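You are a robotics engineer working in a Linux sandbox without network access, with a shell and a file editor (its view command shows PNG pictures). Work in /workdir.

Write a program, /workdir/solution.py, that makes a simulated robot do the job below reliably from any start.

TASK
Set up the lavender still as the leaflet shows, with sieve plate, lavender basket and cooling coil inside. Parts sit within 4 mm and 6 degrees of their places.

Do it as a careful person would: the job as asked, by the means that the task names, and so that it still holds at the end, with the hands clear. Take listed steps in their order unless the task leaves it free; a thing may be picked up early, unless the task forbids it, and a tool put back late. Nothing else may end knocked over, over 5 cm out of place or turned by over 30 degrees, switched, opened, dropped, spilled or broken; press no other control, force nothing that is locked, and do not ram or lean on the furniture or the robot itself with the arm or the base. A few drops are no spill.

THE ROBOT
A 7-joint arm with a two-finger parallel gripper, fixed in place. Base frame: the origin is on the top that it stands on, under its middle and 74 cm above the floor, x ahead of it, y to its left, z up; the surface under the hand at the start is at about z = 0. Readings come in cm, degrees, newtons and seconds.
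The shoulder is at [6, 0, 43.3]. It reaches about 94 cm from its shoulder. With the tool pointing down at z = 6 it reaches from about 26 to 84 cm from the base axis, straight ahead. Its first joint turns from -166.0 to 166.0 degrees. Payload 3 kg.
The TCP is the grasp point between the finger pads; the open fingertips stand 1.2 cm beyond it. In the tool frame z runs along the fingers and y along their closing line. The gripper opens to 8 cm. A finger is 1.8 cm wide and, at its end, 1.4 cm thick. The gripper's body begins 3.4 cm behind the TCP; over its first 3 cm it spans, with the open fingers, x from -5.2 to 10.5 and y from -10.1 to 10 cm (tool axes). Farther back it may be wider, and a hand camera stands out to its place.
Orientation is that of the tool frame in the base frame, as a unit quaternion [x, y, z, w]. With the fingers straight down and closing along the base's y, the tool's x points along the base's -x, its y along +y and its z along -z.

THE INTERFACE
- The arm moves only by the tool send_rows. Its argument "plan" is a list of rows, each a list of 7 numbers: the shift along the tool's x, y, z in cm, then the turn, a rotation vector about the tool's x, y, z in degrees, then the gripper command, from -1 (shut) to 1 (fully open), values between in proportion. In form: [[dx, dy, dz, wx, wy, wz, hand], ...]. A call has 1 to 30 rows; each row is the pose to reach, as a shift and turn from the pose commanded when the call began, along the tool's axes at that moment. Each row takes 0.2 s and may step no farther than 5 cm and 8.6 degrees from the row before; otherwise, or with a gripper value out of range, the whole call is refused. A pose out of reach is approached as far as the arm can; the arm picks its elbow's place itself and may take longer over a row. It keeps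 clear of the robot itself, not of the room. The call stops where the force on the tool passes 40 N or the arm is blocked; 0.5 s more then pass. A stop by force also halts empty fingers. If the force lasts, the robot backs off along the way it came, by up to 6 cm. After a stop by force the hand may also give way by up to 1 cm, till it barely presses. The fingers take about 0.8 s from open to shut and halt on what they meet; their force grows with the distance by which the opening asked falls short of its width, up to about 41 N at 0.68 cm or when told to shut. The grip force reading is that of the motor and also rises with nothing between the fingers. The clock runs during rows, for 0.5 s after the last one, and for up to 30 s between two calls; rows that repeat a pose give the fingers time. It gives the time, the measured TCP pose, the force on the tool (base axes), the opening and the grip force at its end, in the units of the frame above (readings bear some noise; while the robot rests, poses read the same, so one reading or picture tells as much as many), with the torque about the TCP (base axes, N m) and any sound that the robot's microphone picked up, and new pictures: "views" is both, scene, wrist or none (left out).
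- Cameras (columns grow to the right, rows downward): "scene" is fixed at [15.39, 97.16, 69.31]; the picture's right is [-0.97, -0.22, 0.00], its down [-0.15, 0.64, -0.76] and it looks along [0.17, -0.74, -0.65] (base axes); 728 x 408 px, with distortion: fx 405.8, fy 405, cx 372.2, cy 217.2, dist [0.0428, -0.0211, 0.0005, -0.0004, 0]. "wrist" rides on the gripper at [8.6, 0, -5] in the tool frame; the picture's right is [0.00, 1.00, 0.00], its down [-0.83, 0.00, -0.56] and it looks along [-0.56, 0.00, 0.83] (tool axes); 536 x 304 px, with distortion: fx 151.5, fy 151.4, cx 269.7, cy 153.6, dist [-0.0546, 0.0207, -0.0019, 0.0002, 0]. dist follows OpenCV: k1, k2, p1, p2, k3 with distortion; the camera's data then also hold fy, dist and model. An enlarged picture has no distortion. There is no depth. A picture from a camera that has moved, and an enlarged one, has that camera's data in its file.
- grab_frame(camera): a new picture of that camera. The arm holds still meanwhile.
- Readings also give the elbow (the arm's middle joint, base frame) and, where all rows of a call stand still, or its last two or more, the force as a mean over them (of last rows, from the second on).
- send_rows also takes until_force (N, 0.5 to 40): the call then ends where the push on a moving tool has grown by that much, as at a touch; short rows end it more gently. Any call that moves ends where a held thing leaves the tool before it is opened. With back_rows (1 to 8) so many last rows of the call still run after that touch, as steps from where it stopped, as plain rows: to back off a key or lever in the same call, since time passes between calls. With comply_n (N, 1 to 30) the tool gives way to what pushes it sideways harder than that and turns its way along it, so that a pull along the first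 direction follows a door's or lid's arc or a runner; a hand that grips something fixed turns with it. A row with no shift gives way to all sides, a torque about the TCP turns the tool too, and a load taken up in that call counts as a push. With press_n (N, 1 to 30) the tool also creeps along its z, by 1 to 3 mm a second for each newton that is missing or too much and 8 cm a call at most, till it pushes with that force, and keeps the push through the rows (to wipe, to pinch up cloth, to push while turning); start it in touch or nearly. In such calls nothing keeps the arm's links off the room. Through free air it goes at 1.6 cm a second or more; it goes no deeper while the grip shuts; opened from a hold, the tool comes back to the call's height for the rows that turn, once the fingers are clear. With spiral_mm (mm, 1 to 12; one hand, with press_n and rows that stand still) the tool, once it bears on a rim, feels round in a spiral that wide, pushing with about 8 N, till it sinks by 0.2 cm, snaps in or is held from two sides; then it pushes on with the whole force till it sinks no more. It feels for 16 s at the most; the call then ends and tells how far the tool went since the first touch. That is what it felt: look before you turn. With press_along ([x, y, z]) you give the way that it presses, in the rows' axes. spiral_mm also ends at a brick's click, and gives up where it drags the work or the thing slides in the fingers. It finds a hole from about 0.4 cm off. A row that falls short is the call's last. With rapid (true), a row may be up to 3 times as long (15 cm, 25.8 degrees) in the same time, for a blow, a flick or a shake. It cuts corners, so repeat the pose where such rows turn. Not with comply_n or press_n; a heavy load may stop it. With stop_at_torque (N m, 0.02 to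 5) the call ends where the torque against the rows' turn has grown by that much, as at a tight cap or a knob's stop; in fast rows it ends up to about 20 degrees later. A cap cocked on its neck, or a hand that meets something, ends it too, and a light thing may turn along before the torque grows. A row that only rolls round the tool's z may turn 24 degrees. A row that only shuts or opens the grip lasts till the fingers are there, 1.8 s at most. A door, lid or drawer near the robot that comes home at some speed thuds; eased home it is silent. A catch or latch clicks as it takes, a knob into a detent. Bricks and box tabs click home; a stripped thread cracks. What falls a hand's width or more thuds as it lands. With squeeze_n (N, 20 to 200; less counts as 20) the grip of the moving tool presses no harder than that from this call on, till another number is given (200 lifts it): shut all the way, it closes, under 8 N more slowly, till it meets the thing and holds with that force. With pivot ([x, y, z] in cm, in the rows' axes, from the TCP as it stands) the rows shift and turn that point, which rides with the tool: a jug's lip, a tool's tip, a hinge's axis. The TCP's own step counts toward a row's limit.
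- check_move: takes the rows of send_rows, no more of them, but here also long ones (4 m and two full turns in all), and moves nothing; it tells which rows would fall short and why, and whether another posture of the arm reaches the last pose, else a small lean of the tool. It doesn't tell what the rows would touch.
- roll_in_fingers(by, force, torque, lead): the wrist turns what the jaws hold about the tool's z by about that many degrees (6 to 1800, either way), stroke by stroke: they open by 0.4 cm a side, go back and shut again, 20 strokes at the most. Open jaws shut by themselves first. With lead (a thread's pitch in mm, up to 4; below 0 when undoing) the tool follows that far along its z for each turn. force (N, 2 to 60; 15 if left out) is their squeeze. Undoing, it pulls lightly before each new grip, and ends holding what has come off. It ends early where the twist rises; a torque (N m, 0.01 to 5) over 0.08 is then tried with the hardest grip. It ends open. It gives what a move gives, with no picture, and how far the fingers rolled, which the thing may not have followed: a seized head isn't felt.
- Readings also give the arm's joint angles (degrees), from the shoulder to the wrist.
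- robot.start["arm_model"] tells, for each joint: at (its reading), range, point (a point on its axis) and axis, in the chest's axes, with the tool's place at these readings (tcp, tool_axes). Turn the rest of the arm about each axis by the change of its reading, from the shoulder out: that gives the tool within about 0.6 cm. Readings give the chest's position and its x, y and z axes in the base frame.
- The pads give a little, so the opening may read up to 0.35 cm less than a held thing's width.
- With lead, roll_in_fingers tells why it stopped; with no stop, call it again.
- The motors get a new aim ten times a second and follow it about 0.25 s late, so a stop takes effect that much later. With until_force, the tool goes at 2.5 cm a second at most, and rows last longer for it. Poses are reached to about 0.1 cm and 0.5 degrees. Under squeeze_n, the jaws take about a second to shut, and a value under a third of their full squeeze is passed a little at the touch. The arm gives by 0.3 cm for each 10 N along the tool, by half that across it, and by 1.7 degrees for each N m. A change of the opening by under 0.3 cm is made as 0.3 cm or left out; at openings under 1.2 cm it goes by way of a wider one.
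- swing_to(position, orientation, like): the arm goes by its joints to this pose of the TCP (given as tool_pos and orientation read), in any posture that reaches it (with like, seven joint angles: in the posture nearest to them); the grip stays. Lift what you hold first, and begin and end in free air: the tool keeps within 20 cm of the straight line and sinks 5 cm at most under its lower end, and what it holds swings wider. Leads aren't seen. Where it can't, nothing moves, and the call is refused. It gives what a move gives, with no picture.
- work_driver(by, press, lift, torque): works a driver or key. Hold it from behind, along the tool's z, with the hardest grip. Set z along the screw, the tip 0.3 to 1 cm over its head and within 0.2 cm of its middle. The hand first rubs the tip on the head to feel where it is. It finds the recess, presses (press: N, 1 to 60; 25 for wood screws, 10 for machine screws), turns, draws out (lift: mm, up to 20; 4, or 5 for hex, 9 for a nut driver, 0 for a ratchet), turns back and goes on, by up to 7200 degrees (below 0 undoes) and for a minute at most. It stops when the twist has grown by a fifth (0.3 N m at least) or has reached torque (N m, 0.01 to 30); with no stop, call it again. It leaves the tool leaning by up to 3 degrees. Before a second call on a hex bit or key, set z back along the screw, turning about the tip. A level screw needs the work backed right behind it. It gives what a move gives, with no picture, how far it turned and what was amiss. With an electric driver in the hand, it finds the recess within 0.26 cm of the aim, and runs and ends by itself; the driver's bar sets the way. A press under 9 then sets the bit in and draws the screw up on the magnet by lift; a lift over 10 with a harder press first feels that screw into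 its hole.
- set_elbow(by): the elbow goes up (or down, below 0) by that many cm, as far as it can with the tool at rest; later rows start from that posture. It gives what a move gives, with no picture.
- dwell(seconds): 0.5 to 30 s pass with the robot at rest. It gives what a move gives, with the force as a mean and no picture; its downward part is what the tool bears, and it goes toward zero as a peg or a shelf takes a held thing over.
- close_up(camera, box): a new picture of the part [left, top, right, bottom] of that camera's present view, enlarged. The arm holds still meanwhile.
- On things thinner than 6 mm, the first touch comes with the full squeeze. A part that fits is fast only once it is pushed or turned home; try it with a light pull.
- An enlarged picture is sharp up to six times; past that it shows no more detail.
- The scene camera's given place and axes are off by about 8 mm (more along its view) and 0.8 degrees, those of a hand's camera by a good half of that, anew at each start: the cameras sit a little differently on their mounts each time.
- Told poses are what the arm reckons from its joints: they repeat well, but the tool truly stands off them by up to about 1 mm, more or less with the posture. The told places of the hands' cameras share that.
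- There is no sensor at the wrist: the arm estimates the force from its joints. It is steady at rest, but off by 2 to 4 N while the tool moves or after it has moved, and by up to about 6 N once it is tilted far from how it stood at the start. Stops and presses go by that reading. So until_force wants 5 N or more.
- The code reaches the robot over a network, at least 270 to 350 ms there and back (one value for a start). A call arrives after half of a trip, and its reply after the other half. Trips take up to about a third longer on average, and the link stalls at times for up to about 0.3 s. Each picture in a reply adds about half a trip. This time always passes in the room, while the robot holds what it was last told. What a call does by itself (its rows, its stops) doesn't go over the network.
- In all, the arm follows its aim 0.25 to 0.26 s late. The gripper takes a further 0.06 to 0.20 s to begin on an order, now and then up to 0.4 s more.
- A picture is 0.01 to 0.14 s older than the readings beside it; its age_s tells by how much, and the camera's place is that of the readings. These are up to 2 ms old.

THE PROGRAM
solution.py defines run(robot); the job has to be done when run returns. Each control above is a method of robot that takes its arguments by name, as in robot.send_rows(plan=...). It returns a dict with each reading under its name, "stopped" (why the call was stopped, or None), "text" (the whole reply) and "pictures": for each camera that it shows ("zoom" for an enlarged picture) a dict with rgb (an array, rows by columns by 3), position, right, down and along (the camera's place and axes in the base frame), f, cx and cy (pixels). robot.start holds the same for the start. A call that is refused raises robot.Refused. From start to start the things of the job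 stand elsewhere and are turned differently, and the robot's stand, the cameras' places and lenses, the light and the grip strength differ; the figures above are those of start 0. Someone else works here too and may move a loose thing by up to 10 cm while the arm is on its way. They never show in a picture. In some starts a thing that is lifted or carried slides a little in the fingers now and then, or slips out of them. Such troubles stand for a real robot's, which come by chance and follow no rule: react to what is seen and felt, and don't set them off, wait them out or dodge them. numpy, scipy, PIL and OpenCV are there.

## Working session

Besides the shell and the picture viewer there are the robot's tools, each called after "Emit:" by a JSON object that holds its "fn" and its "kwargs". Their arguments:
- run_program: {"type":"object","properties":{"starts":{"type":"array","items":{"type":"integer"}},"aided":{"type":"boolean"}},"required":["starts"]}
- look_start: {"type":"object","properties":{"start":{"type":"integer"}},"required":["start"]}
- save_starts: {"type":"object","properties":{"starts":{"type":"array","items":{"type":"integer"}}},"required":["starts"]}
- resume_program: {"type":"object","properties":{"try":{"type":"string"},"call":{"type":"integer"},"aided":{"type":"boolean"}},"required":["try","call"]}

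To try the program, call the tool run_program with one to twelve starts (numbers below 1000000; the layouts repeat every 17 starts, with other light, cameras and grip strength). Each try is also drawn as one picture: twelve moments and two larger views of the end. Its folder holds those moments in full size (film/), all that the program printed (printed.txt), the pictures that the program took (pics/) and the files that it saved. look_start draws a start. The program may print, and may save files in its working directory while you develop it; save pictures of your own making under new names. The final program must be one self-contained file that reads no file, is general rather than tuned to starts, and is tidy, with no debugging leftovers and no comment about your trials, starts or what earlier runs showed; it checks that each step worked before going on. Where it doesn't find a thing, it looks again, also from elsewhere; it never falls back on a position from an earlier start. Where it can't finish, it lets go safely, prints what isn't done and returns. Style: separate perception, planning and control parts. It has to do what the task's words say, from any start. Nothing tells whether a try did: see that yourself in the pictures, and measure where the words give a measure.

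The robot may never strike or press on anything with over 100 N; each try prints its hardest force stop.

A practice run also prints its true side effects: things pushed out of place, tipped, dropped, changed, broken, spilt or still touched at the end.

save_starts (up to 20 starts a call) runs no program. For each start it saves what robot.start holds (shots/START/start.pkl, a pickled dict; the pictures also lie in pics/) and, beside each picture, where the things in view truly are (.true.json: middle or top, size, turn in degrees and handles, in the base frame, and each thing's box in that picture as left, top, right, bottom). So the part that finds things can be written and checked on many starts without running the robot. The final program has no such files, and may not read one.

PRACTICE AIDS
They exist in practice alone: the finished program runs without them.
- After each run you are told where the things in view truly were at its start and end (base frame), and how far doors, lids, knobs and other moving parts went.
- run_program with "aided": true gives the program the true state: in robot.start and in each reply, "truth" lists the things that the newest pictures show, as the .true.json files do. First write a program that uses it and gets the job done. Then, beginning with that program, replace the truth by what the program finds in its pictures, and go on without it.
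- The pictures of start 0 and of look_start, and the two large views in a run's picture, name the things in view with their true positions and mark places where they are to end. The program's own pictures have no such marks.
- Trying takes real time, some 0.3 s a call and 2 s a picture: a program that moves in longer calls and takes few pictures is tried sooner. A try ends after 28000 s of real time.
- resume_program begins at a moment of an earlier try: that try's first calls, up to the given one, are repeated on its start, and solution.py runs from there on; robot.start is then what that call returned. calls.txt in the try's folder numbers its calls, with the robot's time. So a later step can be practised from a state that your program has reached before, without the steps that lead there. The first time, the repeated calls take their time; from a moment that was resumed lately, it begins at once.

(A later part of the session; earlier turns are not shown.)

```bash
cd /workdir && cat src/f_find.py src/g_scene.py
```

```text
# ======================================================================
# Perception: finding things in pictures
# ======================================================================

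Find = namedtuple("Find", "score kind pose")
PLAUSIBLE, CONVINCING = 0.3, 0.5

# How far a pose may be off, along and about x, y and z.
RESTING = np.array([0.5, 0.5, 0.003, 0.02, 0.02, 6.0])
LYING = np.array([0.5, 0.5, 0.1, 3.0, 3.0, 6.0])
SEATED = np.array([0.3, 0.3, 0.05, 0.2, 0.2, 2.0])
FIXED = np.full(6, 1e-4)
SLID = np.array([0.4, 0.15, 0.4, 0.01, 0.01, 0.01])
HELD = np.array([0.4, 0.15, 0.4, 3.0, 8.0, 3.0])
LOOSE = np.array([0.5, 0.5, 0.4, 6.0, 6.0, 6.0])


def slack_at_rest(pose):
    return RESTING if abs(pose[2, 2]) > 0.999 else LYING


def patches(body, eye, count=11):
    """Points on a body as seen from `eye` and their materials; then points on rays that just miss it."""
    axes = swing(UP, body.middle - eye)
    seen = (body.corners - eye) @ axes
    flat = seen[:, :2] / np.maximum(seen[:, 2:], 0.5)
    spread = np.linspace(-0.5, 0.5, count)
    grid = np.stack(np.meshgrid(spread, spread), axis=-1).reshape(-1, 2)
    grid = (flat.min(axis=0) + flat.max(axis=0)) / 2 + 1.35 * np.ptp(flat, axis=0) * grid
    rays = np.column_stack([grid, np.ones(len(grid))]) @ axes.T
    reach, materials = body.cast(eye, rays)
    hit = np.isfinite(reach)
    beside = cv2.dilate(hit.reshape(count, count).astype(np.uint8), np.ones((3, 3))).ravel().astype(bool) & ~hit
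    around = eye + rays[beside] * np.linalg.norm(body.middle - eye)
    return eye + rays[hit] * reach[hit, None], materials[hit], around


def screens_before(view, point, reach, screens):
    """The fingers, and those of the (body, pose) pairs that may hide some of the ball round a point."""
    lens = view.camera[:3, 3]
    found = [(view.fingers, view.tool)]
    for body, pose in screens:
        middle = apply(pose, body.middle)
        share = np.clip((middle - lens) @ (point - lens) / np.sum((point - lens) ** 2), 0, 1)
        if np.linalg.norm(lens + share * (point - lens) - middle) < body.reach + share * reach:
            found.append((body, pose))
    return found


def overlap(a, b):
    """Whether two finds or things claim the same piece of the table."""
    a, b = (cv2.convexHull(apply(x.pose, x.kind.body.corners)[:, :2].astype(np.float32)) for x in (a, b))
    return cv2.intersectConvexConvex(a, b)[0] > 0.25 * min(cv2.contourArea(a), cv2.contourArea(b))


class Search:
    """Looks for things in a set of views, among the things that are known."""

    def __init__(self, views, known):
        self.views, self.known = views, known
        self.screens = [(PLINTH, np.eye(4))] + [(t.kind.body, t.pose) for t in known if t.kind is not WALL]

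    def masks(self):
        return {view: view.uncovered([(view.fingers, view.tool), *self.screens]) for view in self.views}

    def best_views(self, point, reach, count):
        """The views that show the most of the ball round a point."""
        probes = point + reach * np.array([(0, 0, 0), *map(level, range(0, 360, 60))])
        ranked = []
        for view in self.views:
            if view.shows(point, reach):
                column, row = np.clip(view.pixels(probes), 0, view.size - 1).astype(int).T
                ranked.append((np.mean(self.masks[view][row, column]) * view.scale_at(point) ** 0.5, view))
        return [view for share, view in sorted(ranked, key=lambda entry: -entry[0])[:count] if share > 0]

    def promise(self, kind, spot, half):
        """How much of the kind's colours and of clear edges shows round a spot, up to 1."""
        shares = []
        for view in self.best_views(spot, half, 2):
            (x, y), scale = view.pixels(spot).astype(int), view.scale_at(spot)
            span, size = int(scale * (half + kind.body.reach / 3)), scale * np.sort(np.ptp(kind.body.bounds, axis=0))
            window = np.s_[max(y - span, 0):max(y + span, 0), max(x - span, 0):max(x + span, 0)]
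            mask = self.masks[view][window]
            coloured = np.sum(np.max([view.likeness[m][window] for m in kind.colours], axis=0) * mask > 128)
            edged = np.sum((view.tensor[0][window] + view.tensor[2][window]) * mask > 25 ** 2)
            shares.append(min(coloured / (0.25 * size[1] * size[2]), edged / (8 * size[2]), 1))
        return np.mean(shares) if shares else 0.0

    def scores(self, kind, pose, views, offsets, step):
        """How well the kind matches at the pose when shifted by each of the offsets, which are `step` apart."""
        sums, counts = np.zeros((3, len(offsets))), np.zeros((3, len(offsets)))
        for view in views:
            relative, mask = inverse(view.camera) @ pose, self.masks[view]
            eye = inverse(relative)[:3, 3]
            points, tangents = kind.body.edges(eye, kind.body.reach / 5)
            along = view.project(apply(relative, points + 0.01 * tangents)) - view.project(apply(relative, points))
            direction = np.arctan2(along[:, 0], -along[:, 1]) / np.pi * EDGE_DIRECTIONS
            surface, materials, around = patches(kind.body, eye)
            groups = ((points, len(COLOURS) + direction.round().astype(int) % EDGE_DIRECTIONS),
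                      (surface, materials), (around, np.full(len(around), TABLE)))
            layers = view.layers(int(0.5 * step * view.scale_at(apply(pose, kind.body.middle))))
            shifts = (offsets @ view.camera[:3, :3]).astype(np.float32)
            for k, (spots, layer) in enumerate(groups):
                x, y, z = apply(relative, spots).astype(np.float32).T[:, :, None] + shifts.T[:, None]
                z = view.f / np.maximum(z, 1)
                column = np.clip(x * z + np.float32(view.centre[0] + 0.5), 0, view.size[0] - 1).astype(np.int32)
                row = np.clip(y * z + np.float32(view.centre[1] + 0.5), 0, view.size[1] - 1).astype(np.int32)
                index = row * view.size[0] + column
                seen = mask.take(index)
                sums[k] += np.sum(layers.take(index + layer[:, None] * mask.size) * seen, axis=0) / max(len(spots), 1)
                counts[k] += np.sum(seen, axis=0) / max(len(spots), 1)
        edges, surface, around = sums / 255 / (counts + 0.15)
        return edges * surface * (0.5 + 0.5 * around)

    def best_near(self, kind, poses, half, view_count):
        """The best match when the kind is slid up to `half` from these poses, which share their middle."""
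        step = np.clip(kind.body.reach / 14, 0.3, 1.5)
        line = np.arange(-half, half + step, step)
        offsets = np.stack(np.meshgrid(line, line, [0.0]), axis=-1).reshape(-1, 3)
        views = self.best_views(apply(poses[0], kind.body.middle), max(half, kind.body.reach / 2), view_count)
        scores = np.array([self.scores(kind, pose, views, offsets, step) for pose in poses])
        which, where = np.unravel_index(scores.argmax(), scores.shape)
        return Find(scores.max(), kind, moved(poses[which], offsets[where]))

    def vacant(self, find):
        """Whether a thing can be there: parts may lie on the boards, and nothing is behind the wall."""
        for thing in self.known:
            if thing.kind is WALL:
                if apply(inverse(thing.pose) @ find.pose, find.kind.body.middle)[1] > WALL.body.middle[1] + 2:
                    return False
            elif not (find.kind.on and thing.kind in (STAND, PARTS_BOARD)) and overlap(find, thing):
                return False
        return True

    def candidates(self, kind, tilts, centre=(0, 0, 0), radius=88.0, count=3):
        """The best matches within `radius` of a point, fitted to the edges and rated."""
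        half = max(5.0, 0.6 * kind.body.reach)
        cells = math.ceil((radius - half) / 2 / half)
        line = np.arange(-cells, cells + 1) * 2 * half
        spots = [np.add(centre, (x, y, 0)) for x in line for y in line if math.hypot(x, y) < radius + half / 2]
        spots = [spot for spot in spots if self.promise(kind, spot + UP * min(kind.body.middle[2], 4), half) > 0.35]
        stride = 120 if kind.period == 120 else 30 if kind.body.reach < 22 else 10
        rough = [self.best_near(kind, [moved(pose, spot) for pose in kind.attitudes(tilt, stride)], half, 2)
                 for tilt in tilts for spot in spots]
        found, seen = [], []
        for find in sorted(rough, key=lambda find: -find.score):
            middle = apply(find.pose, kind.body.middle)
            if len(found) < count and all(np.linalg.norm(middle - other) > half / 2 for other in seen) and self.vacant(find):
                seen.append(middle)
                turns = np.arange(-stride / 2, stride / 2 + 1, min(7.5, stride / 2)) if kind.period or abs(find.pose[2, 2]) < 0.99 else [0]
                flips = (0, 180) if len(turns) > 1 and stride == 30 else (0,)
                poses = [nudged(find.pose, (0, 0, 0, 0, 0, a + b), kind.body.middle) for a in turns for b in flips]
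                pose = self.best_near(kind, poses, half / 2, 3).pose
                found.append(self.fitted(kind, pose, slack_at_rest(pose) * max(1, kind.body.reach / 8)))
        return sorted(found, key=lambda find: -find.score)

    def share_in_view(self, kind, pose):
        """The largest share of a thing that one of the views shows unhidden."""
        points, shares = apply(pose, kind.body.surface(kind.body.reach / 3)), [0.0]
        for view in self.views:
            screens = screens_before(view, apply(pose, kind.body.middle), kind.body.reach, self.screens)
            shares.append(np.mean([view.shows(point) for point in points] & unhidden(points, view.camera[:3, 3], screens)))
        return max(shares)

    def again(self, kind, pose, slack):
        """The best fit at or close to a pose."""
        find = self.fitted(kind, pose, slack)
        if find.score < CONVINCING:
            turns = (-12, -6, 0, 6, 12) if kind.period or abs(pose[2, 2]) < 0.99 else (0,)
            poses = [nudged(pose, (0, 0, 0, 0, 0, a), kind.body.middle) for a in turns]
            find = best_of([find, self.fitted(kind, self.best_near(kind, poses, 1.5, 3).pose, slack)])
        return find

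    def in_hand(self, kind, pose, tool, expected):
        """The fit of a held part that assumes the least movement in the fingers, if it rates nearly as the best."""
        finds = [self.fitted(kind, pose, slack, tool) for slack in (FIXED, SLID, HELD)]
        if best_of(finds).score < expected:
            finds.append(self.swung(kind, pose, tool))
        return simplest_of(finds, 0.87)

    def swung(self, kind, pose, tool):
        """The best fit of a held part that may have slid far between the fingers and swung about their closing line."""
        line = np.arange(-2.1, 2.2, 0.3)
        offsets = np.stack(np.meshgrid(line, [0.0], line), axis=-1).reshape(-1, 3) @ tool[:3, :3].T
        rough = []
        for pitch in range(-104, 105, 8):
            swung = tool @ turn(y=pitch) @ inverse(tool) @ pose
            scores = self.scores(kind, swung, self.views, offsets, 0.5)
            rough.append(Find(scores.max(), kind, moved(swung, offsets[scores.argmax()])))
        return best_of([self.fitted(kind, find.pose, HELD, tool) for find in sorted(rough, key=lambda f: -f.score)[:4]])

    def fitted(self, kind, pose, slack, about=None):
        """The pose fitted to the edges, with a rating of how well edges and colours agree with it.

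        `slack` holds along and about the axes of the frame `about`, or of the base frame at the thing's middle."""
        body, middle = kind.body, apply(pose, kind.body.middle)
        about = frame(middle) if about is None else about
        sights = [(view, screens_before(view, middle, body.reach, self.screens))
                  for view in self.views if view.shows(middle, body.reach / 2)]
        if not sights:
            return Find(0.0, kind, pose)

        def trial(values):
            return about @ nudged(np.eye(4), values) @ inverse(about) @ pose

        def sightings(values):
            return [(view, view.camera, body, trial(values), screens) for view, screens in sights]

        close = max(view.scale_at(middle) for view, _ in sights) > 14
        values, outlines = fit_edges(sightings, slack, (12, 8, 5, 3, 2) if close else (8, 5, 3, 2))
        return Find(support_of(outlines) * colour_match(sightings(values)), kind, trial(values))


def best_of(finds):
    return max(finds, key=lambda find: find.score)


def simplest_of(finds, share):
    """The first of the finds that has this share of the best rating."""
    return next(find for find in finds if find.score >= share * best_of(finds).score)


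def colour_match(sightings):
    """The share of the visible surface that has the colour of its material."""
    total, count = 0.0, 5
    for view, camera, body, pose, screens in sightings:
        points, materials, _ = patches(body, apply(inverse(pose), camera[:3, 3]), 19)
        points = apply(pose, points)
        keep = unhidden(points, camera[:3, 3], screens) & view.within(view.pixels(points))
        column, row = view.pixels(points[keep]).round().astype(int).T
        total, count = total + np.sum(view.likeness[materials[keep], row, column] / 255), count + np.sum(keep)
    return total / count
# ======================================================================
# Perception: what stands where on the table
# ======================================================================

class Optics:
    """What is learnt about the hand camera: the colour balance, and how it truly sits on its mount."""

    def __init__(self):
        self.gain, self.mount = np.ones(3), np.eye(4)

    def balance(self, views):
        """Take the commonest colour near the robot, the table's, for a neutral grey."""
        ground = np.array([level(a) * r for a in range(-70, 71, 2) for r in range(22, 56, 2)])
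        colours = []
        for view in views:
            pixels = view.pixels(ground)
            column, row = pixels[view.within(pixels)].astype(int).T
            colours.append(view.rgb[row, column].astype(float))
        colours = np.concatenate(colours)
        self.gain = TABLE_GREY / np.median(colours[np.ptp(colours, axis=1) < 0.25 * colours.max(axis=1)], axis=0)

    def calibrate(self, views, stand, screens):
        """Fit the mount and the stand's pose together."""
        sights = [(view, screens_before(view, stand.middle, STAND.body.reach, screens))
                  for view in views if view.shows(stand.middle, 12)]

        def sightings(values):
            mount, pose = self.mount @ nudged(np.eye(4), values[6:]), nudged(stand.pose, values[:6])
            return [(view, view.told @ mount, STAND.body, pose, hiding) for view, hiding in sights]

        values, outlines = fit_edges(sightings, [*RESTING, *[0.5] * 3, *[0.4] * 3], (16, 10, 6, 4, 3, 2))
        self.mount, stand.pose = self.mount @ nudged(np.eye(4), values[6:]), nudged(stand.pose, values[:6])
        return support_of(outlines)


class Scene:
    """The stand, the parts and the other things, as last seen."""

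    def __init__(self, optics):
        self.optics, self.stand, self.others = optics, Thing(STAND), []
        self.parts = [Thing(kind) for kind in PARTS]
        self.named = {thing.name: thing for thing in [self.stand, *self.parts]}

    def things(self, *without):
        return [t for t in [self.stand, *self.parts, *self.others] if t.pose is not None and t not in without]

    def search(self, views, *without):
        return Search(views, self.things(*without))

    def missing(self):
        return [thing for thing in [self.stand, *self.parts] if thing.pose is None]

    def loose_near(self, part, radius):
        """The other things round a part that somebody might have moved."""
        return [thing for thing in self.things(part) if not thing.seated and thing.kind not in (STAND, LEAFLET, WALL)
                and np.linalg.norm((thing.middle - part.middle)[:2]) < radius]

    def holes_for(self, kind):
        return [t.pose @ kind.stowed for t in self.others if t.kind is PARTS_BOARD and kind.stowed is not None]

    def supports(self, part):
        """The things that a seated part stands on."""
        return [self.named[name] for name in (part.kind.on, *(["cooling coil"] if part.name == "swan neck" else []))]

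    def seat_of(self, part):
        """Where the part belongs, going by the things that it stands on."""
        first, *second = self.supports(part)
        seat = first.pose @ part.kind.seat
        if second:
            high, low = apply(first.pose, SOCKETS[0]), apply(second[0].pose, SOCKETS[1])
            seat = frame([*(high + low)[:2] / 2, seat[2, 3]]) @ turn(z=heading(low - high)) @ shift(-NECK_SPAN / 2)
        return seat

    def depth_of(self, part):
        """How far the part has to rise to come out of the seat or the hole that it is in."""
        places = [(hole, HOLE_DEPTH) for hole in self.holes_for(part.kind)] + [(self.seat_of(part), part.kind.depth)]
        return max([depth for pose, depth in places if np.linalg.norm(part.middle - apply(pose, part.kind.body.middle))
                    < 1.5 + depth / 2] + [0.0])

    def refit(self, views, thing, slack, least=PLAUSIBLE):
        """Take the thing's pose from the views if they bear it out; gives their rating."""
        find = self.search(views, thing).again(thing.kind, thing.pose, slack)
        if find.score > least:
            thing.pose = find.pose
        return find.score

    def sits(self, views, part):
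        """Whether the views show the part in its seat."""
        for thing in self.supports(part):
            self.refit(views, thing, SEATED, PLAUSIBLE / 2)
        search, kind = self.search(views, part), part.kind
        seat = kind.spun(self.seat_of(part), part.pose)
        find = simplest_of([search.fitted(kind, seat, RESTING), search.again(kind, part.pose, LOOSE)], 0.75)
        if find.score < PLAUSIBLE / 2:
            return False
        part.pose = find.pose
        distance, angle = gap(kind.spun(seat, part.pose) @ frame(kind.body.middle), part.pose @ frame(kind.body.middle))
        return distance < 0.35 and angle < 4

    def follow(self, views, thing, radius=14.0):
        """Look for a thing round the place where it was; tells whether it is found."""
        search, kind = self.search(views, thing), thing.kind
        centre = thing.middle * (1, 1, 0)
        finds = [find for height in ((0, BOARD_TOP) if kind.on else (0,))
                 for find in search.candidates(kind, (0, *kind.rests), centre + UP * height, radius)]
        finds += [search.again(kind, pose, LOOSE) for pose in [thing.pose, *self.holes_for(kind)]]
        if best_of(finds).score > PLAUSIBLE + 0.05:
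            thing.pose = best_of(finds).pose
        return best_of(finds).score > PLAUSIBLE + 0.05

    def refresh(self, views, things):
        """Check those of the things that are well in view, and follow any that has left its place."""
        for thing in things:
            if self.search(views, thing).share_in_view(thing.kind, thing.pose) > 0.7:
                if self.refit(views, thing, slack_at_rest(thing.pose), CONVINCING) < PLAUSIBLE / 2:
                    self.follow(views, thing)

    def survey(self, views):
        """Find whatever is still missing in views from above."""
        if self.stand.pose is None:
            self.stand.pose = next((f.pose for f in self.search(views).candidates(STAND, (0,), radius=70, count=2)
                                    if f.score > 0.2), None)
            if self.stand.pose is None:
                return
            self.optics.calibrate(views, self.stand, self.search(views, self.stand).screens)
        self.find_parts_board(views)
        self.find_leaflet(views)
        self.find_small_things(views)

    def find_parts_board(self, views):
        """The swan neck stands in this board, and tells it from other boards."""
        neck, search = self.named["swan neck"], self.search(views)
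        if neck.pose is None:
            pairs = [(board, search.fitted(neck.kind, board.pose @ neck.kind.stowed, RESTING / 2))
                     for find in search.candidates(PARTS_BOARD, (0,)) for half_turn in (0, 180)
                     for board in [search.fitted(PARTS_BOARD, nudged(find.pose, (0, 0, 0, 0, 0, half_turn),
                                                                     PARTS_BOARD.body.middle), RESTING)]]
            for board, found in sorted(pairs, key=lambda pair: -pair[0].score - pair[1].score)[:1]:
                if min(board.score, found.score) > PLAUSIBLE:
                    neck.pose = found.pose
                    self.others.append(Thing(PARTS_BOARD, board.pose))

    def find_leaflet(self, views):
        if not any(thing.kind is LEAFLET for thing in self.others):
            for find in self.search(views).candidates(LEAFLET, (0,), radius=100, count=4)[:1]:
                if find.score > PLAUSIBLE + 0.05:
                    self.others += [Thing(LEAFLET, find.pose), Thing(WALL, find.pose)]

    def find_small_things(self, views):
        """Give each piece of the table to the kind that matches it best; parts may also lie on their sides."""
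        kinds = [part.kind for part in self.missing() if part.name != "swan neck"]
        search = self.search(views)
        finds = [find for kind in kinds for find in search.candidates(kind, (0,))]
        finds += [search.fitted(kind, pose, RESTING / 2) for kind in kinds for pose in self.holes_for(kind)]
        finds += [find for kind in (PLANT, PHIAL) for find in search.candidates(kind, (0,), radius=112, count=5)]
        sure = assigned(finds, CONVINCING)
        search = Search(views, self.things() + sure)
        for kind in kinds:
            if not any(find.kind is kind for find in sure):
                finds += search.candidates(kind, kind.rests)
        for find in assigned(finds, PLAUSIBLE):
            if find.kind.on:
                self.named[find.kind.name].pose = find.pose
            else:
                self.others.append(Thing(find.kind, find.pose))


def assigned(finds, least):
    """The best finds that leave each other room, one for each part."""
    taken = []
    for find in sorted(finds, key=lambda find: -find.score):
        if find.score > least and not any(find.kind.on and other.kind is find.kind or overlap(find, other) for other in taken):
            taken.append(find)
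    return taken
```

```bash
cd /workdir && cat src/h_plan.py
```

```text
# ======================================================================
# Planning: free space, grasps, ways in and out, and paths
# ======================================================================

TRAVEL_MARGIN = 2.0
LEAST_ROOM = 0.12
PICK_GAPS, RELEASE_GAPS = (2.0, 1.0), (1.2, 0.6)  # how much wider than the part the fingers open
LOOKOUT_HEIGHT = 13.5  # the empty hand comes in above every loose part

Grasp = namedtuple("Grasp", "cost tool width")  # the tool's pose in the part's frame
# The part's pose and depth in its seat; the tool's offsets from there on its way out; the posture at the end of that way.
Visit = namedtuple("Visit", "cost pose depth route joints opening")
Plan = namedtuple("Plan", "cost grasp pick place")


PALM_FIELD, FINGER_FIELD = Field(PALM, 0.2), Field(Body(*fingers_at(0.0).shapes[:3]), 0.08)
HAND_CORNERS = np.concatenate([fingers_at(FULL_OPENING).corners, PALM.corners])


def hand_distance(tool, opening, columns):
    """How far the hand is from the nearest of the points, which are the columns of an array."""
    back = inverse(tool).astype(np.float32)
    own = back[:3, :3] @ columns + back[:3, 3:]
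    palm = PALM_FIELD.nearest(own)
    own[1] = np.abs(own[1]) - opening / 2
    return min(palm, FINGER_FIELD.nearest(own))


def columns_of(points):
    return np.ascontiguousarray(points.T, np.float32)


class Space:
    """The things on the table as clouds of points, with the room that the robot has among them."""

    PLINTH_POINTS = PLINTH.surface(1.2)
    PLINTH_COLUMNS = columns_of(PLINTH_POINTS[PLINTH_POINTS[:, 2] < 60])
    # Balls that cover the arm: the joint whose frame holds the ball, its place in that frame, its radius.
    BALLS = ((2, (4, 0, -12), 7.0), (3, (0, 0, 0), 8.5), (3, (-8, 0, 9), 7.0), (3, (-8, 0, 18), 7.0),
             (4, (0, 4, -11), 7.0), (4, (0, -4, -11), 7.0), (5, (0, 5, 0), 6.5), (5, (0, -5, 0), 6.5),
             (6, (0, 0, -4), 5.5), (6, (0, 0, 1), 5.5))

    def __init__(self, kinematics, things):
        self.kinematics = kinematics
        clouds = [apply(thing.pose, thing.kind.points) for thing in things]
        self.clouds = [columns_of(cloud) for cloud in clouds]
        self.lows = np.array([cloud.min(axis=0) for cloud in clouds]).reshape(-1, 3)
        self.highs = np.array([cloud.max(axis=0) for cloud in clouds]).reshape(-1, 3)
        self.tree = cKDTree(np.concatenate(clouds + [self.PLINTH_POINTS]))

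    def hand_room(self, tool, opening, limit=TRAVEL_MARGIN):
        """The room round the hand; the fingertips may come close to the table, and the robot shuns its plinth."""
        corners = apply(tool, HAND_CORNERS)
        low, high = corners.min(axis=0) - limit, corners.max(axis=0) + limit
        if low[2] + limit < 0.08:
            return 0.0
        room = min(limit, np.min(corners[:, 2] + np.where(HAND_CORNERS[:, 2] > -1, 0.9, -0.3)))
        for k in np.flatnonzero(np.all((self.lows < high) & (self.highs > low), axis=1)):
            room = min(room, hand_distance(tool, opening, self.clouds[k]))
            if room < 0:
                return room
        if low[0] < 16 and low[1] < 23 and high[1] > -14:
            room = min(room, hand_distance(tool, FULL_OPENING, self.PLINTH_COLUMNS) - 0.6)
        return room

    def load_room(self, tool, load, limit=TRAVEL_MARGIN):
        """The room round the points of a held part, which are given in the tool's frame."""
        points = apply(tool, load)
        return min(limit, points[:, 2].min(), self.tree.query(points, distance_upper_bound=limit)[0].min())

    def arm_room(self, joints, limit=TRAVEL_MARGIN):
        frames = self.kinematics.frames(joints)
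        centres = np.stack([frames[..., k, :3, :3] @ at + frames[..., k, :3, 3] for k, at, _ in self.BALLS], axis=-2)
        reach = np.minimum(self.tree.query(centres, distance_upper_bound=10 + limit)[0], centres[..., 2])
        return np.minimum((reach - [radius for _, _, radius in self.BALLS]).min(axis=-1), limit)

    def room(self, tool, opening, load, limit=TRAVEL_MARGIN):
        room = self.hand_room(tool, opening, limit)
        return room if load is None or room <= 0 else self.load_room(tool, load, room)


@functools.lru_cache(maxsize=None)
def grasps_of(kind):
    """The ways to hold a part, the handiest first."""
    found = []
    tilts = [0] + [sign * t for t in (8, 15, 22, 30, 40, 50, 60, 75, 90, 110, 130, 150) for sign in (-1, 1)] + [180]
    for hold, tilt in itertools.product(kind.holds, tilts):
        upward = math.copysign(1, math.cos(math.radians(tilt)) + 1e-6)
        rise = FINGERTIP * abs(math.cos(math.radians(tilt))) + PAD_HALF_WIDTH * abs(math.sin(math.radians(tilt)))
        length = hold.high - hold.low
        for tips in np.arange(-0.72, length - 0.6, 0.45 if length < 4 else 0.9):
            overlap = min(length, tips + 2 * PAD_HALF_WIDTH) - max(tips, 0)
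            height = (hold.low if upward > 0 else hold.high) + upward * (tips + rise)
            tool = hold.at @ tool_down((0, 0, height), 0, tilt)
            if overlap > 0.6 and hand_distance(tool, hold.width + 0.8, columns_of(kind.points)) > 0.1:
                above = np.clip((tool[2, 3] - kind.weight[2]) / 2, -1, 1)
                cost = hold.cost + min(abs(tilt), 90) / 30 + 1.5 * (1.6 - min(overlap, 1.6)) + 0.5 * (1 - above)
                found.append(Grasp(cost, tool, hold.width))
    return sorted(found, key=lambda grasp: grasp.cost)


def load_of(kind, grasp):
    """Points on the part, in the tool's frame."""
    return apply(inverse(grasp.tool), kind.bulk.surface(1.0))


class Planner:
    """Plans for one part among the other things, from the posture that the arm has now."""

    def __init__(self, kinematics, things, joints, failed=()):
        self.kinematics, self.joints, self.failed = kinematics, np.asarray(joints), failed
        self.space = Space(kinematics, things)

    def distance(self, joints):
        """A cost for the way from the present posture."""
        return np.abs((joints - self.joints) / (400, 300, 300, 300, 300, 300, 300)).sum(axis=-1)

    def effort(self, joints):
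        return self.kinematics.strain(joints) + self.distance(joints)

    def transfer(self, kind, pose, depth, goals):
        """The best grasp with which the part can be taken from `depth` deep in a seat and set at one of the goals."""
        best, bound, patience = None, 25.0, np.inf
        for grasp in grasps_of(kind):
            patience -= 1
            if grasp.cost + 1.0 >= bound or patience < 0:
                break
            height = max(LOOKOUT_HEIGHT, np.linalg.norm(load_of(kind, grasp), axis=1).max() + 2.5)  # room to dangle
            pick = self.visit(kind, kind.spins(pose), grasp, depth, PICK_GAPS, bound - grasp.cost, height)
            place = pick and self.placing(kind, goals, grasp, bound - grasp.cost - pick.cost)
            if place:
                best = Plan(grasp.cost + pick.cost + place.cost, grasp, pick, place)
                bound, patience = best.cost - 0.4, 4 * (pick.cost + place.cost) ** 1.5
        return best

    def placing(self, kind, goals, grasp, bound=25.0):
        """The best way to set the held part at one of the goals: (pose, depth of the seat) pairs, the best first."""
        for goal, depth in goals:
            visit = self.visit(kind, kind.spins(goal), grasp, depth, RELEASE_GAPS, bound)
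            if visit:
                return visit
        return None

    def visit(self, kind, poses, grasp, depth, gaps, bound, height=0.0):
        """The best way for the hand to come to the part, or to leave it, at one of these poses."""
        tools = np.array(poses) @ grasp.tool
        efforts = np.maximum(*(self.kinematics.least_costs(shift(z=rise) @ tools, self.effort) for rise in (0, depth + 2)))
        openings = [min(grasp.width + extra, FULL_OPENING) for extra in gaps]
        queue = [(effort, k, None, None) for k, effort in enumerate(efforts) if tools[k, 2, 2] < 0.3
                 and not any(np.all(np.less(gap(tools[k], other), (1, 12))) for other in self.failed)]
        heapq.heapify(queue)
        best, tries = None, 0
        while queue and queue[0][0] < bound - 0.2 and tries < (3 if best else 9):
            _, k, cost, opening = heapq.heappop(queue)
            if cost is None:
                cost, opening = min((0.5 * n + self.crowding(self.space.hand_room(tools[k], opening, 1.2)), opening)
                                    for n, opening in enumerate(openings))
                heapq.heappush(queue, (efforts[k] + cost, k, cost, opening))
                continue
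            tries += 1
            for extra, route in self.routes(kind, poses[k], grasp, depth, opening, height):
                effort, joints = self.postures_along(tools[k], moved(tools[k], route[-1]))
                if cost + extra + effort < bound:
                    bound = cost + extra + effort
                    best = Visit(bound, poses[k], depth, route, joints, opening)
                if effort < efforts[k] + 0.7:
                    break
        return best

    @staticmethod
    def crowding(room):
        return 3.0 * (1.2 - room) ** 2 if room >= LEAST_ROOM else np.inf

    def routes(self, kind, pose, grasp, depth, opening, height):
        """Ways out to free air: straight up for the depth of the seat, then on upward or at a slant."""
        tool, load = pose @ grasp.tool, load_of(kind, grasp)
        own = columns_of(apply(pose, kind.points))
        outward = level(heading(tool[:3, 3] - self.kinematics.shoulder))
        first = depth + 3.0
        for extra, way in ((0.0, UP), (0.3, unit(UP + 0.5 * outward)), (0.6, unit(UP + 1.5 * outward)),
                           (0.5, unit(0.3 * UP - tool[:3, 2]))):
            offsets = [UP * h for h in np.linspace(0, first, int(first) + 1)[1:]]
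            offsets += [UP * first + way * s for s in np.arange(1.0, 19.0)]
            tightest, at_start = 1.2, None
            for offset in offsets:
                there = moved(tool, offset)
                room = self.space.hand_room(there, opening, TRAVEL_MARGIN + 0.3)
                beside = hand_distance(there, opening, own)
                carried = self.space.load_room(there, load, TRAVEL_MARGIN + 0.3) if offset[2] > depth + 0.9 else None
                at_start = carried if at_start is None else at_start
                tightest = min(tightest, room)
                if room < LEAST_ROOM or beside < 0.05 or (carried is not None and carried < min(0.7, at_start - 0.2)):
                    break
                if offset[2] > max(first, 5.0, height - tool[2, 3]) and min(room, beside, carried) > TRAVEL_MARGIN + 0.2:
                    yield extra + self.crowding(tightest) / 3, [UP * first, offset]
                    break

    def postures_along(self, spot, outside):
        """The cost of the arm's postures from a tool pose out to another, and its posture out there."""
        kinematics = self.kinematics
        inner, outer = kinematics.postures(spot), kinematics.postures(outside)
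        if not len(inner) or not len(outer):
            return np.inf, None
        hard = kinematics.strain(inner)[:, None] + np.maximum(np.abs(inner[:, None] - outer).max(axis=2) - 30, 0) / 10

        def nearest(joints):
            return np.argmin(np.abs(joints[:, None, 3:] - outer[:, 3:]).max(axis=2)
                             + 0.1 * np.abs(joints[:, None, 2] - outer[:, 2]), axis=1)

        def cost(joints):
            own = kinematics.strain(joints)
            return np.maximum(own, hard.min(axis=0)[nearest(joints)]) + 0.2 * own + self.distance(joints)

        joints = kinematics.best(outside, cost)
        within = inner[hard[:, nearest(joints[None])[0]].argmin()]
        if self.space.arm_room(within) < 1.0 or self.space.arm_room(joints) < TRAVEL_MARGIN:
            return np.inf, None
        return cost(joints[None])[0], joints

    def parking(self, kind, avoid):
        """Goals on the roomiest spots of the table for setting a part down, in order to take it anew."""
        spots = np.array([level(a) * r for a in range(-80, 81, 4) for r in range(38, 63, 3)])
        beside = [self.space.tree.query(spots + UP * z)[0] for z in (2, 10, 18)]
        merit = np.minimum(np.min([beside[0] + 3, *beside[1:]], axis=0), 16) - np.linalg.norm(spots - avoid, axis=1) / 30
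        merit[np.linalg.norm(spots - avoid, axis=1) < 8] = -np.inf
        chosen = []
        for spot in spots[np.argsort(-merit)]:
            if len(chosen) < 2 and all(np.linalg.norm(spot - other) > 10 for other in chosen):
                chosen.append(spot)
        tilts = (0, *kind.rests[:1]) if kind.foot > 0.5 and kind.period < 360 else kind.rests[:1]
        return [(moved(pose, spot), 0.0) for tilt in tilts for spot in chosen for pose in kind.attitudes(tilt, 60)]

    def lookout(self, point, distance, yaws, screens=()):
        """The handiest posture from which the camera sees a point, facing one of these ways; or None."""
        tools = [tool_down((0, 0, 0), yaw, tilt) for yaw in yaws for tilt in (0, -15, 15, -30)]
        tools = [moved(tool, point - apply(tool, LENS + distance * CLEAR_SIGHT)) for tool in tools]
        efforts = self.kinematics.least_costs(tools, self.effort) + np.tile((0, 0.2, 0.2, 0.5), len(yaws))
        for k in np.argsort(efforts)[:np.sum(efforts < 8)]:
            if (self.space.hand_room(tools[k], FULL_OPENING, 4.0) >= 4.0
                    and unhidden(np.array([point]), apply(tools[k], LENS), screens)[0]):
                joints = self.kinematics.best(tools[k], self.effort)
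                if joints is not None and self.space.arm_room(joints) >= TRAVEL_MARGIN:
                    return joints
        return None


class Router:
    """Finds ways for the arm through free air, from its present posture, with the points of a held part if any."""

    SWEEP = np.array([0.6, 0.6, 0.3, 0.5, 0.25, 0.25, 0.12])  # about how far a degree of each joint moves the hand
    STRIDE = np.array([10, 12, 10, 7, 20, 14, 25])

    def __init__(self, space, joints, opening, load):
        self.space, self.kinematics, self.joints, self.opening, self.load = space, space.kinematics, joints, opening, load
        self.tool = self.kinematics.tool(joints)
        self.room_here = space.room(self.tool, opening, load)

    def path(self, goal):
        """Postures through which the arm can swing to the posture `goal`, or None."""
        if self.free(self.joints, goal):
            return [goal]
        free = functools.lru_cache(None)(lambda first, last: self.free(np.array(first), np.array(last)))
        ends = [self.escapes(self.joints), self.escapes(goal)]
        for (_, first), (_, last) in sorted(itertools.product(*ends), key=lambda pair: pair[0][0] + pair[1][0]):
            stops = [tuple(posture) for posture in (self.joints, first, last, goal)]
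            if free(*stops[:2]) and free(*stops[2:]) and free(*stops[1:3]):
                return self.shortened([self.joints, first, last, goal])
        return self.detour(goal)

    def escapes(self, joints):
        """The posture itself and others above it, with their costs."""
        tool, found = self.kinematics.tool(joints), [(0.0, joints)]
        outward = level(heading(tool[:3, 3] - self.kinematics.shoulder))
        for rise, out in itertools.product((0, 5, 10, 16, 23, 32, 42), (0, -9, 9, -20, 18)):
            if (rise or out) and tool[2, 3] + rise < 62:
                other = self.kinematics.best(moved(tool, rise * UP + out * outward), lambda q: (
                    self.kinematics.strain(q) + np.sum(((q - joints) / 40) ** 2, axis=-1)))
                if other is not None and self.kinematics.margin(other) > 3:
                    found.append((rise + abs(out) / 2 + np.abs(other - joints).max() / 20, other))
        return found

    def detour(self, goal, rounds=900):
        """Grow random chains of postures from both ends, favouring high ones, till two of them can be joined."""
        random = np.random.default_rng(0)
        trees = [[self.joints]], [[goal]]
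        for k in range(rounds):
            own, other = trees[k % 2], trees[1 - k % 2]
            heights = np.minimum(self.kinematics.tool(np.array([chain[-1] for chain in own]))[:, 2, 3], 50)
            chain = own[np.argmax(heights + random.gumbel(size=len(own)) * 6)]
            posture = np.clip(chain[-1] + random.normal(size=7) * self.STRIDE * random.uniform(0.3, 1.3),
                              self.kinematics.low + 4, self.kinematics.high - 4)
            if self.free(chain[-1], posture):
                own.append(chain + [posture])
                for near in sorted(other, key=lambda end: np.abs(end[-1] - posture) @ self.SWEEP)[:2]:
                    if self.free(posture, near[-1]):
                        return self.shortened((own[-1] + near[::-1])[::-1 if k % 2 else 1])
        return None

    def shortened(self, stops):
        """The stops after the first, without those that can be skipped."""
        if len(stops) == 1:
            return []
        k = next(k for k in range(len(stops) - 1, 0, -1) if k == 1 or self.free(stops[0], stops[k]))
        return [stops[k]] * bool(np.any(stops[k] != stops[0])) + self.shortened(stops[k:])

    def free(self, first, last):
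        """Whether the joints can go straight from one posture to the other; less room will do near a tight start."""
        count = int(np.abs(last - first) @ self.SWEEP / 1.2) + 2
        joints = np.linspace(first, last, count)
        tools = self.kinematics.tool(joints)
        gone = np.linalg.norm(tools[:, :3, 3] - self.tool[:3, 3], axis=1)
        needed = np.minimum(TRAVEL_MARGIN, self.room_here - 0.2 + gone / 8) - 0.01
        order = sorted(range(count), key=lambda k: (k % 8 > 0, k % 2))
        return bool(np.all(tools[:, 2, 2] < 0.4)
                    and all(self.space.room(tools[k], self.opening, self.load) >= needed[k] for k in order)
                    and np.all(self.space.arm_room(joints) >= needed - 1.0))
```

```bash
cd /workdir && cat src/i_arm.py src/j_scout.py src/k_job.py
```

```text
# ======================================================================
# Control: the arm and the gripper
# ======================================================================

class Trouble(Exception):
    """A step did not go as planned."""


class Slipped(Trouble):
    """The held part has left the fingers."""


class Arm:
    """Moves the robot and keeps its latest readings."""

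    ROW_TIME, MOST_ROWS = 0.2, 30
    HOP = np.array([45, 40, 45, 45, 60, 45, 100])

    def __init__(self, robot):
        self.robot, self.kinematics = robot, Kinematics(robot.start)
        self.asked, self.held_width = FULL_OPENING, None
        self.read(robot.start)

    def read(self, reply):
        self.tool = frame(reply["tool_pos"], Rotation.from_quat(reply["orientation"]).as_matrix())
        self.joints, self.opening = np.array(reply["joint angles"], float), float(reply["gripper_width"])
        self.force = np.array(reply["force"], float)
        if self.held_width is not None and (self.opening < self.held_width - min(0.6 * self.held_width, 1.2)
                                            or "left the tool" in str(reply["stopped"])):
            self.held_width = None
            raise Slipped("the part has left the fingers")
        return reply["stopped"]

    def rows_to(self, target, count):
        """Rows that lead straight from the measured pose to the target."""
        steps = [between(np.eye(4), inverse(self.tool) @ target, (k + 1) / count) for k in range(count)]
        return [[*map(float, T[:3, 3]), *map(float, vector_of(T[:3, :3])), self.asked / 4 - 1] for T in steps]

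    def slide(self, target, speed=2.5, touch=12.0):
        """Move in a straight line, in cm a second, till the push grows by `touch`. Tells whether the way was free."""
        while True:
            distance, angle = gap(self.tool, target)
            count = max(1, math.ceil(max(distance / speed, angle / (5 * speed)) / self.ROW_TIME))
            guard = {} if touch is None else {"until_force": touch}
            if self.read(self.robot.send_rows(plan=self.rows_to(target, count)[:self.MOST_ROWS], views="none", **guard)):
                return False
            left, askew = gap(self.tool, target)
            if count <= self.MOST_ROWS:
                return left < 0.6 and askew < 2.5
            if left + askew / 5 > distance + angle / 5 - speed:
                return False

    def can_slide(self, *poses):
        """Ask the robot whether it would get through these poses."""
        return "every row is in reach" in self.robot.check_move(plan=[self.rows_to(T, 1)[0] for T in poses])["text"]

    def swing(self, joints, halvings=2):
        """Go straight in the joints, in hops that the robot takes as they are."""
        hops = math.ceil(np.max(np.abs(joints - self.joints) / self.HOP) - 1e-6)
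        for posture in np.linspace(self.joints, joints, max(hops, 1) + 1)[1:]:
            self.hop(posture, halvings)

    def hop(self, joints, halvings):
        tool = self.kinematics.tool(joints)
        try:
            reply = self.robot.swing_to(position=tool[:3, 3].tolist(), like=joints.tolist(),
                                        orientation=Rotation.from_matrix(tool[:3, :3]).as_quat().tolist())
        except self.robot.Refused as refusal:
            if not halvings:
                raise Trouble(f"a swing was refused: {refusal}") from None
            self.hop((self.joints + joints) / 2, halvings - 1)
            self.hop(joints, halvings - 1)
            return
        stopped = self.read(reply)
        if stopped:
            raise Trouble(f"a swing was stopped: {stopped}")

    def fingers(self, opening, **options):
        self.asked = float(opening)
        self.read(self.robot.send_rows(plan=[[0.0] * 6 + [self.asked / 4 - 1]], views="none", **options))

    def open(self, opening):
        self.held_width = None
        if abs(opening - self.asked) > 0.05:
            self.fingers(opening)

    def grip(self, width, squeeze):
        """Shut the fingers; tells whether they hold something of about this width."""
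        self.fingers(0.0, squeeze_n=squeeze)
        if abs(self.opening - width) < 0.45:
            self.held_width = self.opening
        return self.held_width is not None



class Eyes:
    """Takes enlarged pictures with the hand camera."""

    SHARPNESS = 22.0  # pixels to a centimetre

    def __init__(self, robot, arm, optics):
        self.robot, self.arm, self.optics = robot, arm, optics
        picture = robot.start["pictures"]["wrist"]
        self.lens = inverse(arm.tool) @ View(picture, optics, arm.tool, arm.opening).told
        self.matrix = np.array([[picture["f"], 0, picture["cx"]], [0, picture["fy"], picture["cy"]], [0, 0, 1.0]])
        self.distortion, self.size = np.array(picture["dist"], float), np.array(picture["rgb"].shape[1::-1])

    def tile(self, middle=(0.5, 0.5), zoom=1.0):
        """The piece of the picture round `middle`, which is given in shares of its width and height."""
        corner = np.clip(np.subtract(middle, 0.5 / zoom), 0, 1 - 1 / zoom)
        box = (np.array([corner, corner + 1 / zoom]) * self.size).round().astype(int).ravel().tolist()
        picture = self.robot.close_up(camera="wrist", box=box)["pictures"]["zoom"]
        return View(picture, self.optics, self.arm.tool, self.arm.opening)

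    def on(self, points, margin=1.0):
        """A view that takes in the points with a margin."""
        seen = apply(inverse(self.arm.tool @ self.lens @ self.optics.mount), points)
        seen[:, 2] = np.maximum(seen[:, 2], np.maximum(np.abs(seen[:, 0]) / 2, np.abs(seen[:, 1]) / 1.2))
        pixels = cv2.projectPoints(seen, np.zeros(3), np.zeros(3), self.matrix, self.distortion)[0][:, 0]
        scale = self.matrix[0, 0] / np.linalg.norm(seen.mean(axis=0))
        low, high = pixels.min(axis=0) - margin * scale, pixels.max(axis=0) + margin * scale
        low, high = np.clip([low, high], 0, self.size)
        zoom = min(self.SHARPNESS / scale, *(self.size / np.maximum(high - low, 1)))
        return self.tile((low + high) / 2 / self.size, np.clip(zoom, 1, 6))
# ======================================================================
# Control: getting about, and finding things
# ======================================================================

def corners_of(*things):
    return np.concatenate([apply(thing.pose, thing.kind.body.corners) for thing in things])


class Scout:
    """Takes the hand through free air, and keeps the scene up to date."""

    SURVEY_HEIGHT, SURVEY_RADIUS = 42.0, 45.0
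    SWEEP = ((-18, (0.25, 0.55)), (18, (0.35,)))  # the hand's tilt and the tiles' heights, stop by stop

    def __init__(self, robot):
        self.arm, self.scene = Arm(robot), Scene(Optics())
        self.eyes = Eyes(robot, self.arm, self.scene.optics)
        self.failed = []  # tool poses that turned out to be blocked

    def planner(self, *without):
        return Planner(self.arm.kinematics, self.scene.things(*without), self.arm.joints, self.failed)

    def travel(self, joints, part=None, load=None):
        """Swing to a posture, with the part that is held and its points."""
        space = Space(self.arm.kinematics, self.scene.things(part))
        path = Router(space, self.arm.joints, self.arm.opening, load).path(joints)
        if path is None:
            raise Trouble("there is no free way for the arm")
        for posture in path:
            self.arm.swing(posture)

    def sweep(self, offset=0.0):
        """Views of the whole table from above."""
        arm, views = self.arm, []
        if arm.tool[2, 3] < self.SURVEY_HEIGHT and self.scene.stand.pose is None:
            arm.slide(moved(arm.tool, UP * (self.SURVEY_HEIGHT - arm.tool[2, 3])), 10, None)
        bearings = np.arange(-105, 96, 20)[::-1 if arm.tool[1, 3] > 0 else 1] + offset
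        for bearing, (tilt, heights) in zip(bearings, itertools.cycle(self.SWEEP)):
            spot = arm.kinematics.shoulder * (1, 1, 0) + level(bearing) * self.SURVEY_RADIUS + UP * self.SURVEY_HEIGHT
            self.travel(arm.kinematics.best(tool_down(spot, bearing, tilt), arm.kinematics.strain))
            views += [self.eyes.tile((0.5, height), 2) for height in heights]
        return views

    def survey(self):
        """Find everything, sweeping the table anew if need be; then learn how the camera sits."""
        views = []
        for offset in (0, 10, -10):
            views += self.sweep(offset)
            self.scene.optics.balance(views)
            self.scene.survey(views)
            if not self.scene.missing():
                break
        if self.scene.stand.pose is None:
            raise Trouble("the stand is not to be seen")
        stand, search = self.scene.stand, self.scene.search(views, self.scene.stand)
        self.scene.optics.calibrate(views + self.views_round(stand, 30.0, 4), stand, search.screens)
        for thing in self.scene.things(stand):
            if thing.kind is not WALL:
                self.scene.refit(views, thing, slack_at_rest(thing.pose))

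    def views_round(self, thing, distance, count, margin=1.0):
        """Views of a thing from several sides."""
        views = []
        for k in range(count):
            yaw = heading(thing.middle) + (k + 0.5) * 360 / count - 180
            joints = self.planner().lookout(thing.middle, distance, yaw + np.arange(-30, 31, 15))
            if joints is not None:
                self.travel(joints)
                views.append(self.eyes.on(corners_of(thing), margin))
        return views

    def find(self, part):
        """Look for a part round the place where it was last, and then all over the table."""
        scene = self.scene
        self.arm.open(FULL_OPENING)
        if part.pose is not None:
            views = self.views_round(part, 38.0, 3, margin=18.0)
            scene.refresh(views, scene.loose_near(part, 25.0))
            if scene.follow(views, part, 25.0):
                return
        for offset in (10, -10):
            part.pose = None
            scene.find_small_things(self.sweep(offset))
            if part.pose is not None:
                return
        raise Trouble(f"the {part.name} is not to be seen")
# ======================================================================
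# Control: the job
# ======================================================================

class Lost(Trouble):
    """The part is not where it was thought to be."""


class Assembler:
    """Takes the parts one by one to their seats."""

    SQUEEZE = 45.0
    ATTEMPTS = 7

    def __init__(self, robot):
        self.scout = Scout(robot)
        self.arm, self.eyes, self.scene = self.scout.arm, self.scout.eyes, self.scout.scene
        self.grasp = self.intended = None  # how the part sits in the fingers, and how it was meant to
        self.way_out = []  # tool poses that lead back to free air

    def assemble(self):
        self.scout.survey()
        for part in self.scene.parts:
            self.install(part)

    def install(self, part):
        lost = part.pose is None
        self.scout.failed.clear()
        for _ in range(self.ATTEMPTS):
            try:
                self.back_out()
                if lost:
                    self.scout.find(part)
                    lost = False
                if self.grasp is None:
                    self.pick(part)
                self.place(part)
                if part.seated:
                    return
            except Trouble as trouble:
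                print(f"{part.name}: {trouble}")
                lost = lost or isinstance(trouble, (Slipped, Lost))
                if isinstance(trouble, Slipped):
                    part.pose, self.grasp = self.arm.tool @ inverse(self.grasp.tool), None
                    part.pose = moved(part.pose, -UP * corners_of(part)[:, 2].min())
        raise Trouble(f"the {part.name} could not be seated")

    def back_out(self):
        while self.way_out:
            self.arm.slide(self.way_out[0], touch=20.0)
            self.way_out.pop(0)

    def creep(self, target, touch=9.0):
        """Slide to a tool pose; a blocked way is not tried again."""
        if not (self.arm.can_slide(target) and self.arm.slide(target, touch=touch)):
            self.scout.failed.append(target)
            raise Trouble("the hand's way is blocked")

    # ---- picking ----

    def plan(self, part):
        """A plan that takes the part to its seat, or else to a place where it can be taken anew."""
        planner, kind, depth = self.scout.planner(part), part.kind, self.scene.depth_of(part)
        plan = (planner.transfer(kind, part.pose, depth, [(self.scene.seat_of(part), kind.depth)])
                or planner.transfer(kind, part.pose, depth, self.parking(planner, part)))
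        if plan is None:
            raise Trouble("there is no way to take it")
        return plan

    def parking(self, planner, part):
        holes = [(hole, HOLE_DEPTH) for hole in self.scene.holes_for(part.kind)]
        return holes + planner.parking(part.kind, part.middle)

    def approach(self, part):
        """Bring the hand over the part, planning anew as long as things there are found to have moved."""
        for _ in range(4):
            plan, near = self.plan(part), self.scene.loose_near(part, 25.0)
            before = [corners_of(thing) for thing in [part, *near]]
            self.scout.travel(plan.pick.joints)
            self.arm.open(plan.pick.opening)
            wide = self.eyes.tile()
            self.scene.refresh([wide], near)
            if self.scene.refit([self.eyes.on(corners_of(part), 2.0)], part, slack_at_rest(part.pose)) < PLAUSIBLE:
                if not self.scene.follow([wide], part):
                    raise Lost("it is not where it was")
            elif all(np.abs(corners_of(thing) - old).max() < 0.8 for thing, old in zip([part, *near], before)):
                return plan
        raise Trouble("things keep moving")

    def pick(self, part):
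        plan = self.approach(part)
        kind, grasp, visit = part.kind, plan.grasp, plan.pick

        def spot():
            return kind.spun(part.pose, visit.pose) @ grasp.tool

        self.way_out = [moved(spot(), visit.route[-1])]
        self.creep(moved(spot(), visit.route[0]))
        if self.scene.refit([self.eyes.on(corners_of(part))], part, slack_at_rest(part.pose)) < PLAUSIBLE / 2:
            raise Trouble("it is not under the hand")
        self.way_out = [moved(spot(), offset) for offset in visit.route]
        self.creep(moved(spot(), visit.route[0]))
        self.creep(spot())
        if not self.arm.grip(grasp.width, self.SQUEEZE):
            self.arm.open(visit.opening)
            self.scout.failed.append(spot())
            raise Trouble("the fingers did not get hold of it")
        self.grasp = self.intended = grasp
        self.back_out()

    # ---- placing ----

    def observe(self, part, supports=(), expected=0.4):
        """Measure how the part sits in the fingers, and where the things are that it is to stand on."""
        scene, tool = self.scene, self.arm.tool
        part.pose = tool @ inverse(self.grasp.tool)
        mouths = [corners[corners[:, 2] > corners[:, 2].max() - 3] for corners in map(corners_of, supports)
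                  if np.ptp(corners[:, :2], axis=0).max() < 20]
        if supports:
            mouths.append(apply(scene.seat_of(part), part.kind.body.corners))
        views = [self.eyes.on(np.concatenate([corners_of(part), *mouths]))]
        find = scene.search(views, part).in_hand(part.kind, part.pose, tool, expected)
        if find.score < min(expected, PLAUSIBLE):
            wide = scene.search([self.eyes.tile()], part).swung(part.kind, part.pose, tool)
            find = best_of([find, wide])
        part.pose = find.pose
        self.grasp = self.grasp._replace(tool=inverse(part.pose) @ tool)
        for thing in supports:
            scene.refit(views, thing, SEATED, PLAUSIBLE / 2)

    def place(self, part):
        """Set the held part in its seat; where the grasp is not fit for that, put it down to take it anew."""
        self.observe(part)
        planner, kind = self.scout.planner(part), part.kind
        shifted = np.abs(apply(inverse(self.grasp.tool) @ self.intended.tool, np.eye(3) * 3) - np.eye(3) * 3).max() > 0.35
        grasp = self.grasp if shifted else self.intended
        visit = planner.placing(kind, [(self.scene.seat_of(part), kind.depth)], grasp)
        if visit:
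            self.insert(part, visit, lambda: self.scene.seat_of(part), self.scene.supports(part))
            self.confirm(part)
            return
        visit = planner.placing(kind, self.parking(planner, part), grasp)
        if visit is None:
            raise Trouble("there is no place to put it")
        self.insert(part, visit, lambda: visit.pose, [])

    def insert(self, part, visit, goal, supports):
        """Carry the part to its goal, line it up at the mouth, lower it and let go."""
        arm, kind = self.arm, part.kind

        def spot(offset):
            return moved(kind.spun(goal(), visit.pose) @ self.grasp.tool, offset)

        self.scout.travel(visit.joints, part, load_of(kind, self.grasp))
        planned = self.grasp.tool
        self.observe(part, supports)
        if not np.all(np.less(gap(planned, self.grasp.tool), (0.6, 6))):
            raise Trouble("it has moved in the fingers")
        self.way_out = [spot(visit.route[-1])]
        self.creep(spot(visit.route[-1]))
        self.creep(spot(visit.route[0]))
        self.way_out = [spot(offset) for offset in visit.route]
        for height in [visit.depth + 0.7] + [1.2] * (visit.depth > 3):
            for _ in range(3):
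                self.creep(spot(UP * height))
                self.observe(part, supports, 0.0)
                if np.all(np.less(gap(arm.tool, spot(UP * height)), (0.12, 1.0))):
                    break
        for push in (8.0, 14.0):
            arm.slide(spot(UP * -0.1), 1.2, push)
            self.observe(part, supports, 0.0)
            short = arm.tool[2, 3] - spot(0)[2, 3]
            if short < 0.25:
                break
        else:
            raise Trouble(f"it stopped {short:.1f} cm short of its seat")
        self.way_out = [moved(arm.tool, offset) for offset in visit.route]
        arm.open(visit.opening)
        self.grasp = None
        self.back_out()

    def confirm(self, part):
        """See whether the part has stayed in its seat; in doubt, look from all sides."""
        scene = self.scene
        part.seated = (scene.sits([self.eyes.on(corners_of(part), 2.0)], part)
                       or scene.sits(self.scout.views_round(part, 20.0, 3, 3.0), part))
        if not part.seated:
            raise Lost("it has not stayed in its seat")


def run(robot):
    assembler = Assembler(robot)
    try:
        assembler.assemble()
    except Trouble as trouble:
        print("Stopped:", trouble)
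    print("Not done:", [part.name for part in assembler.scene.parts if not part.seated])
```

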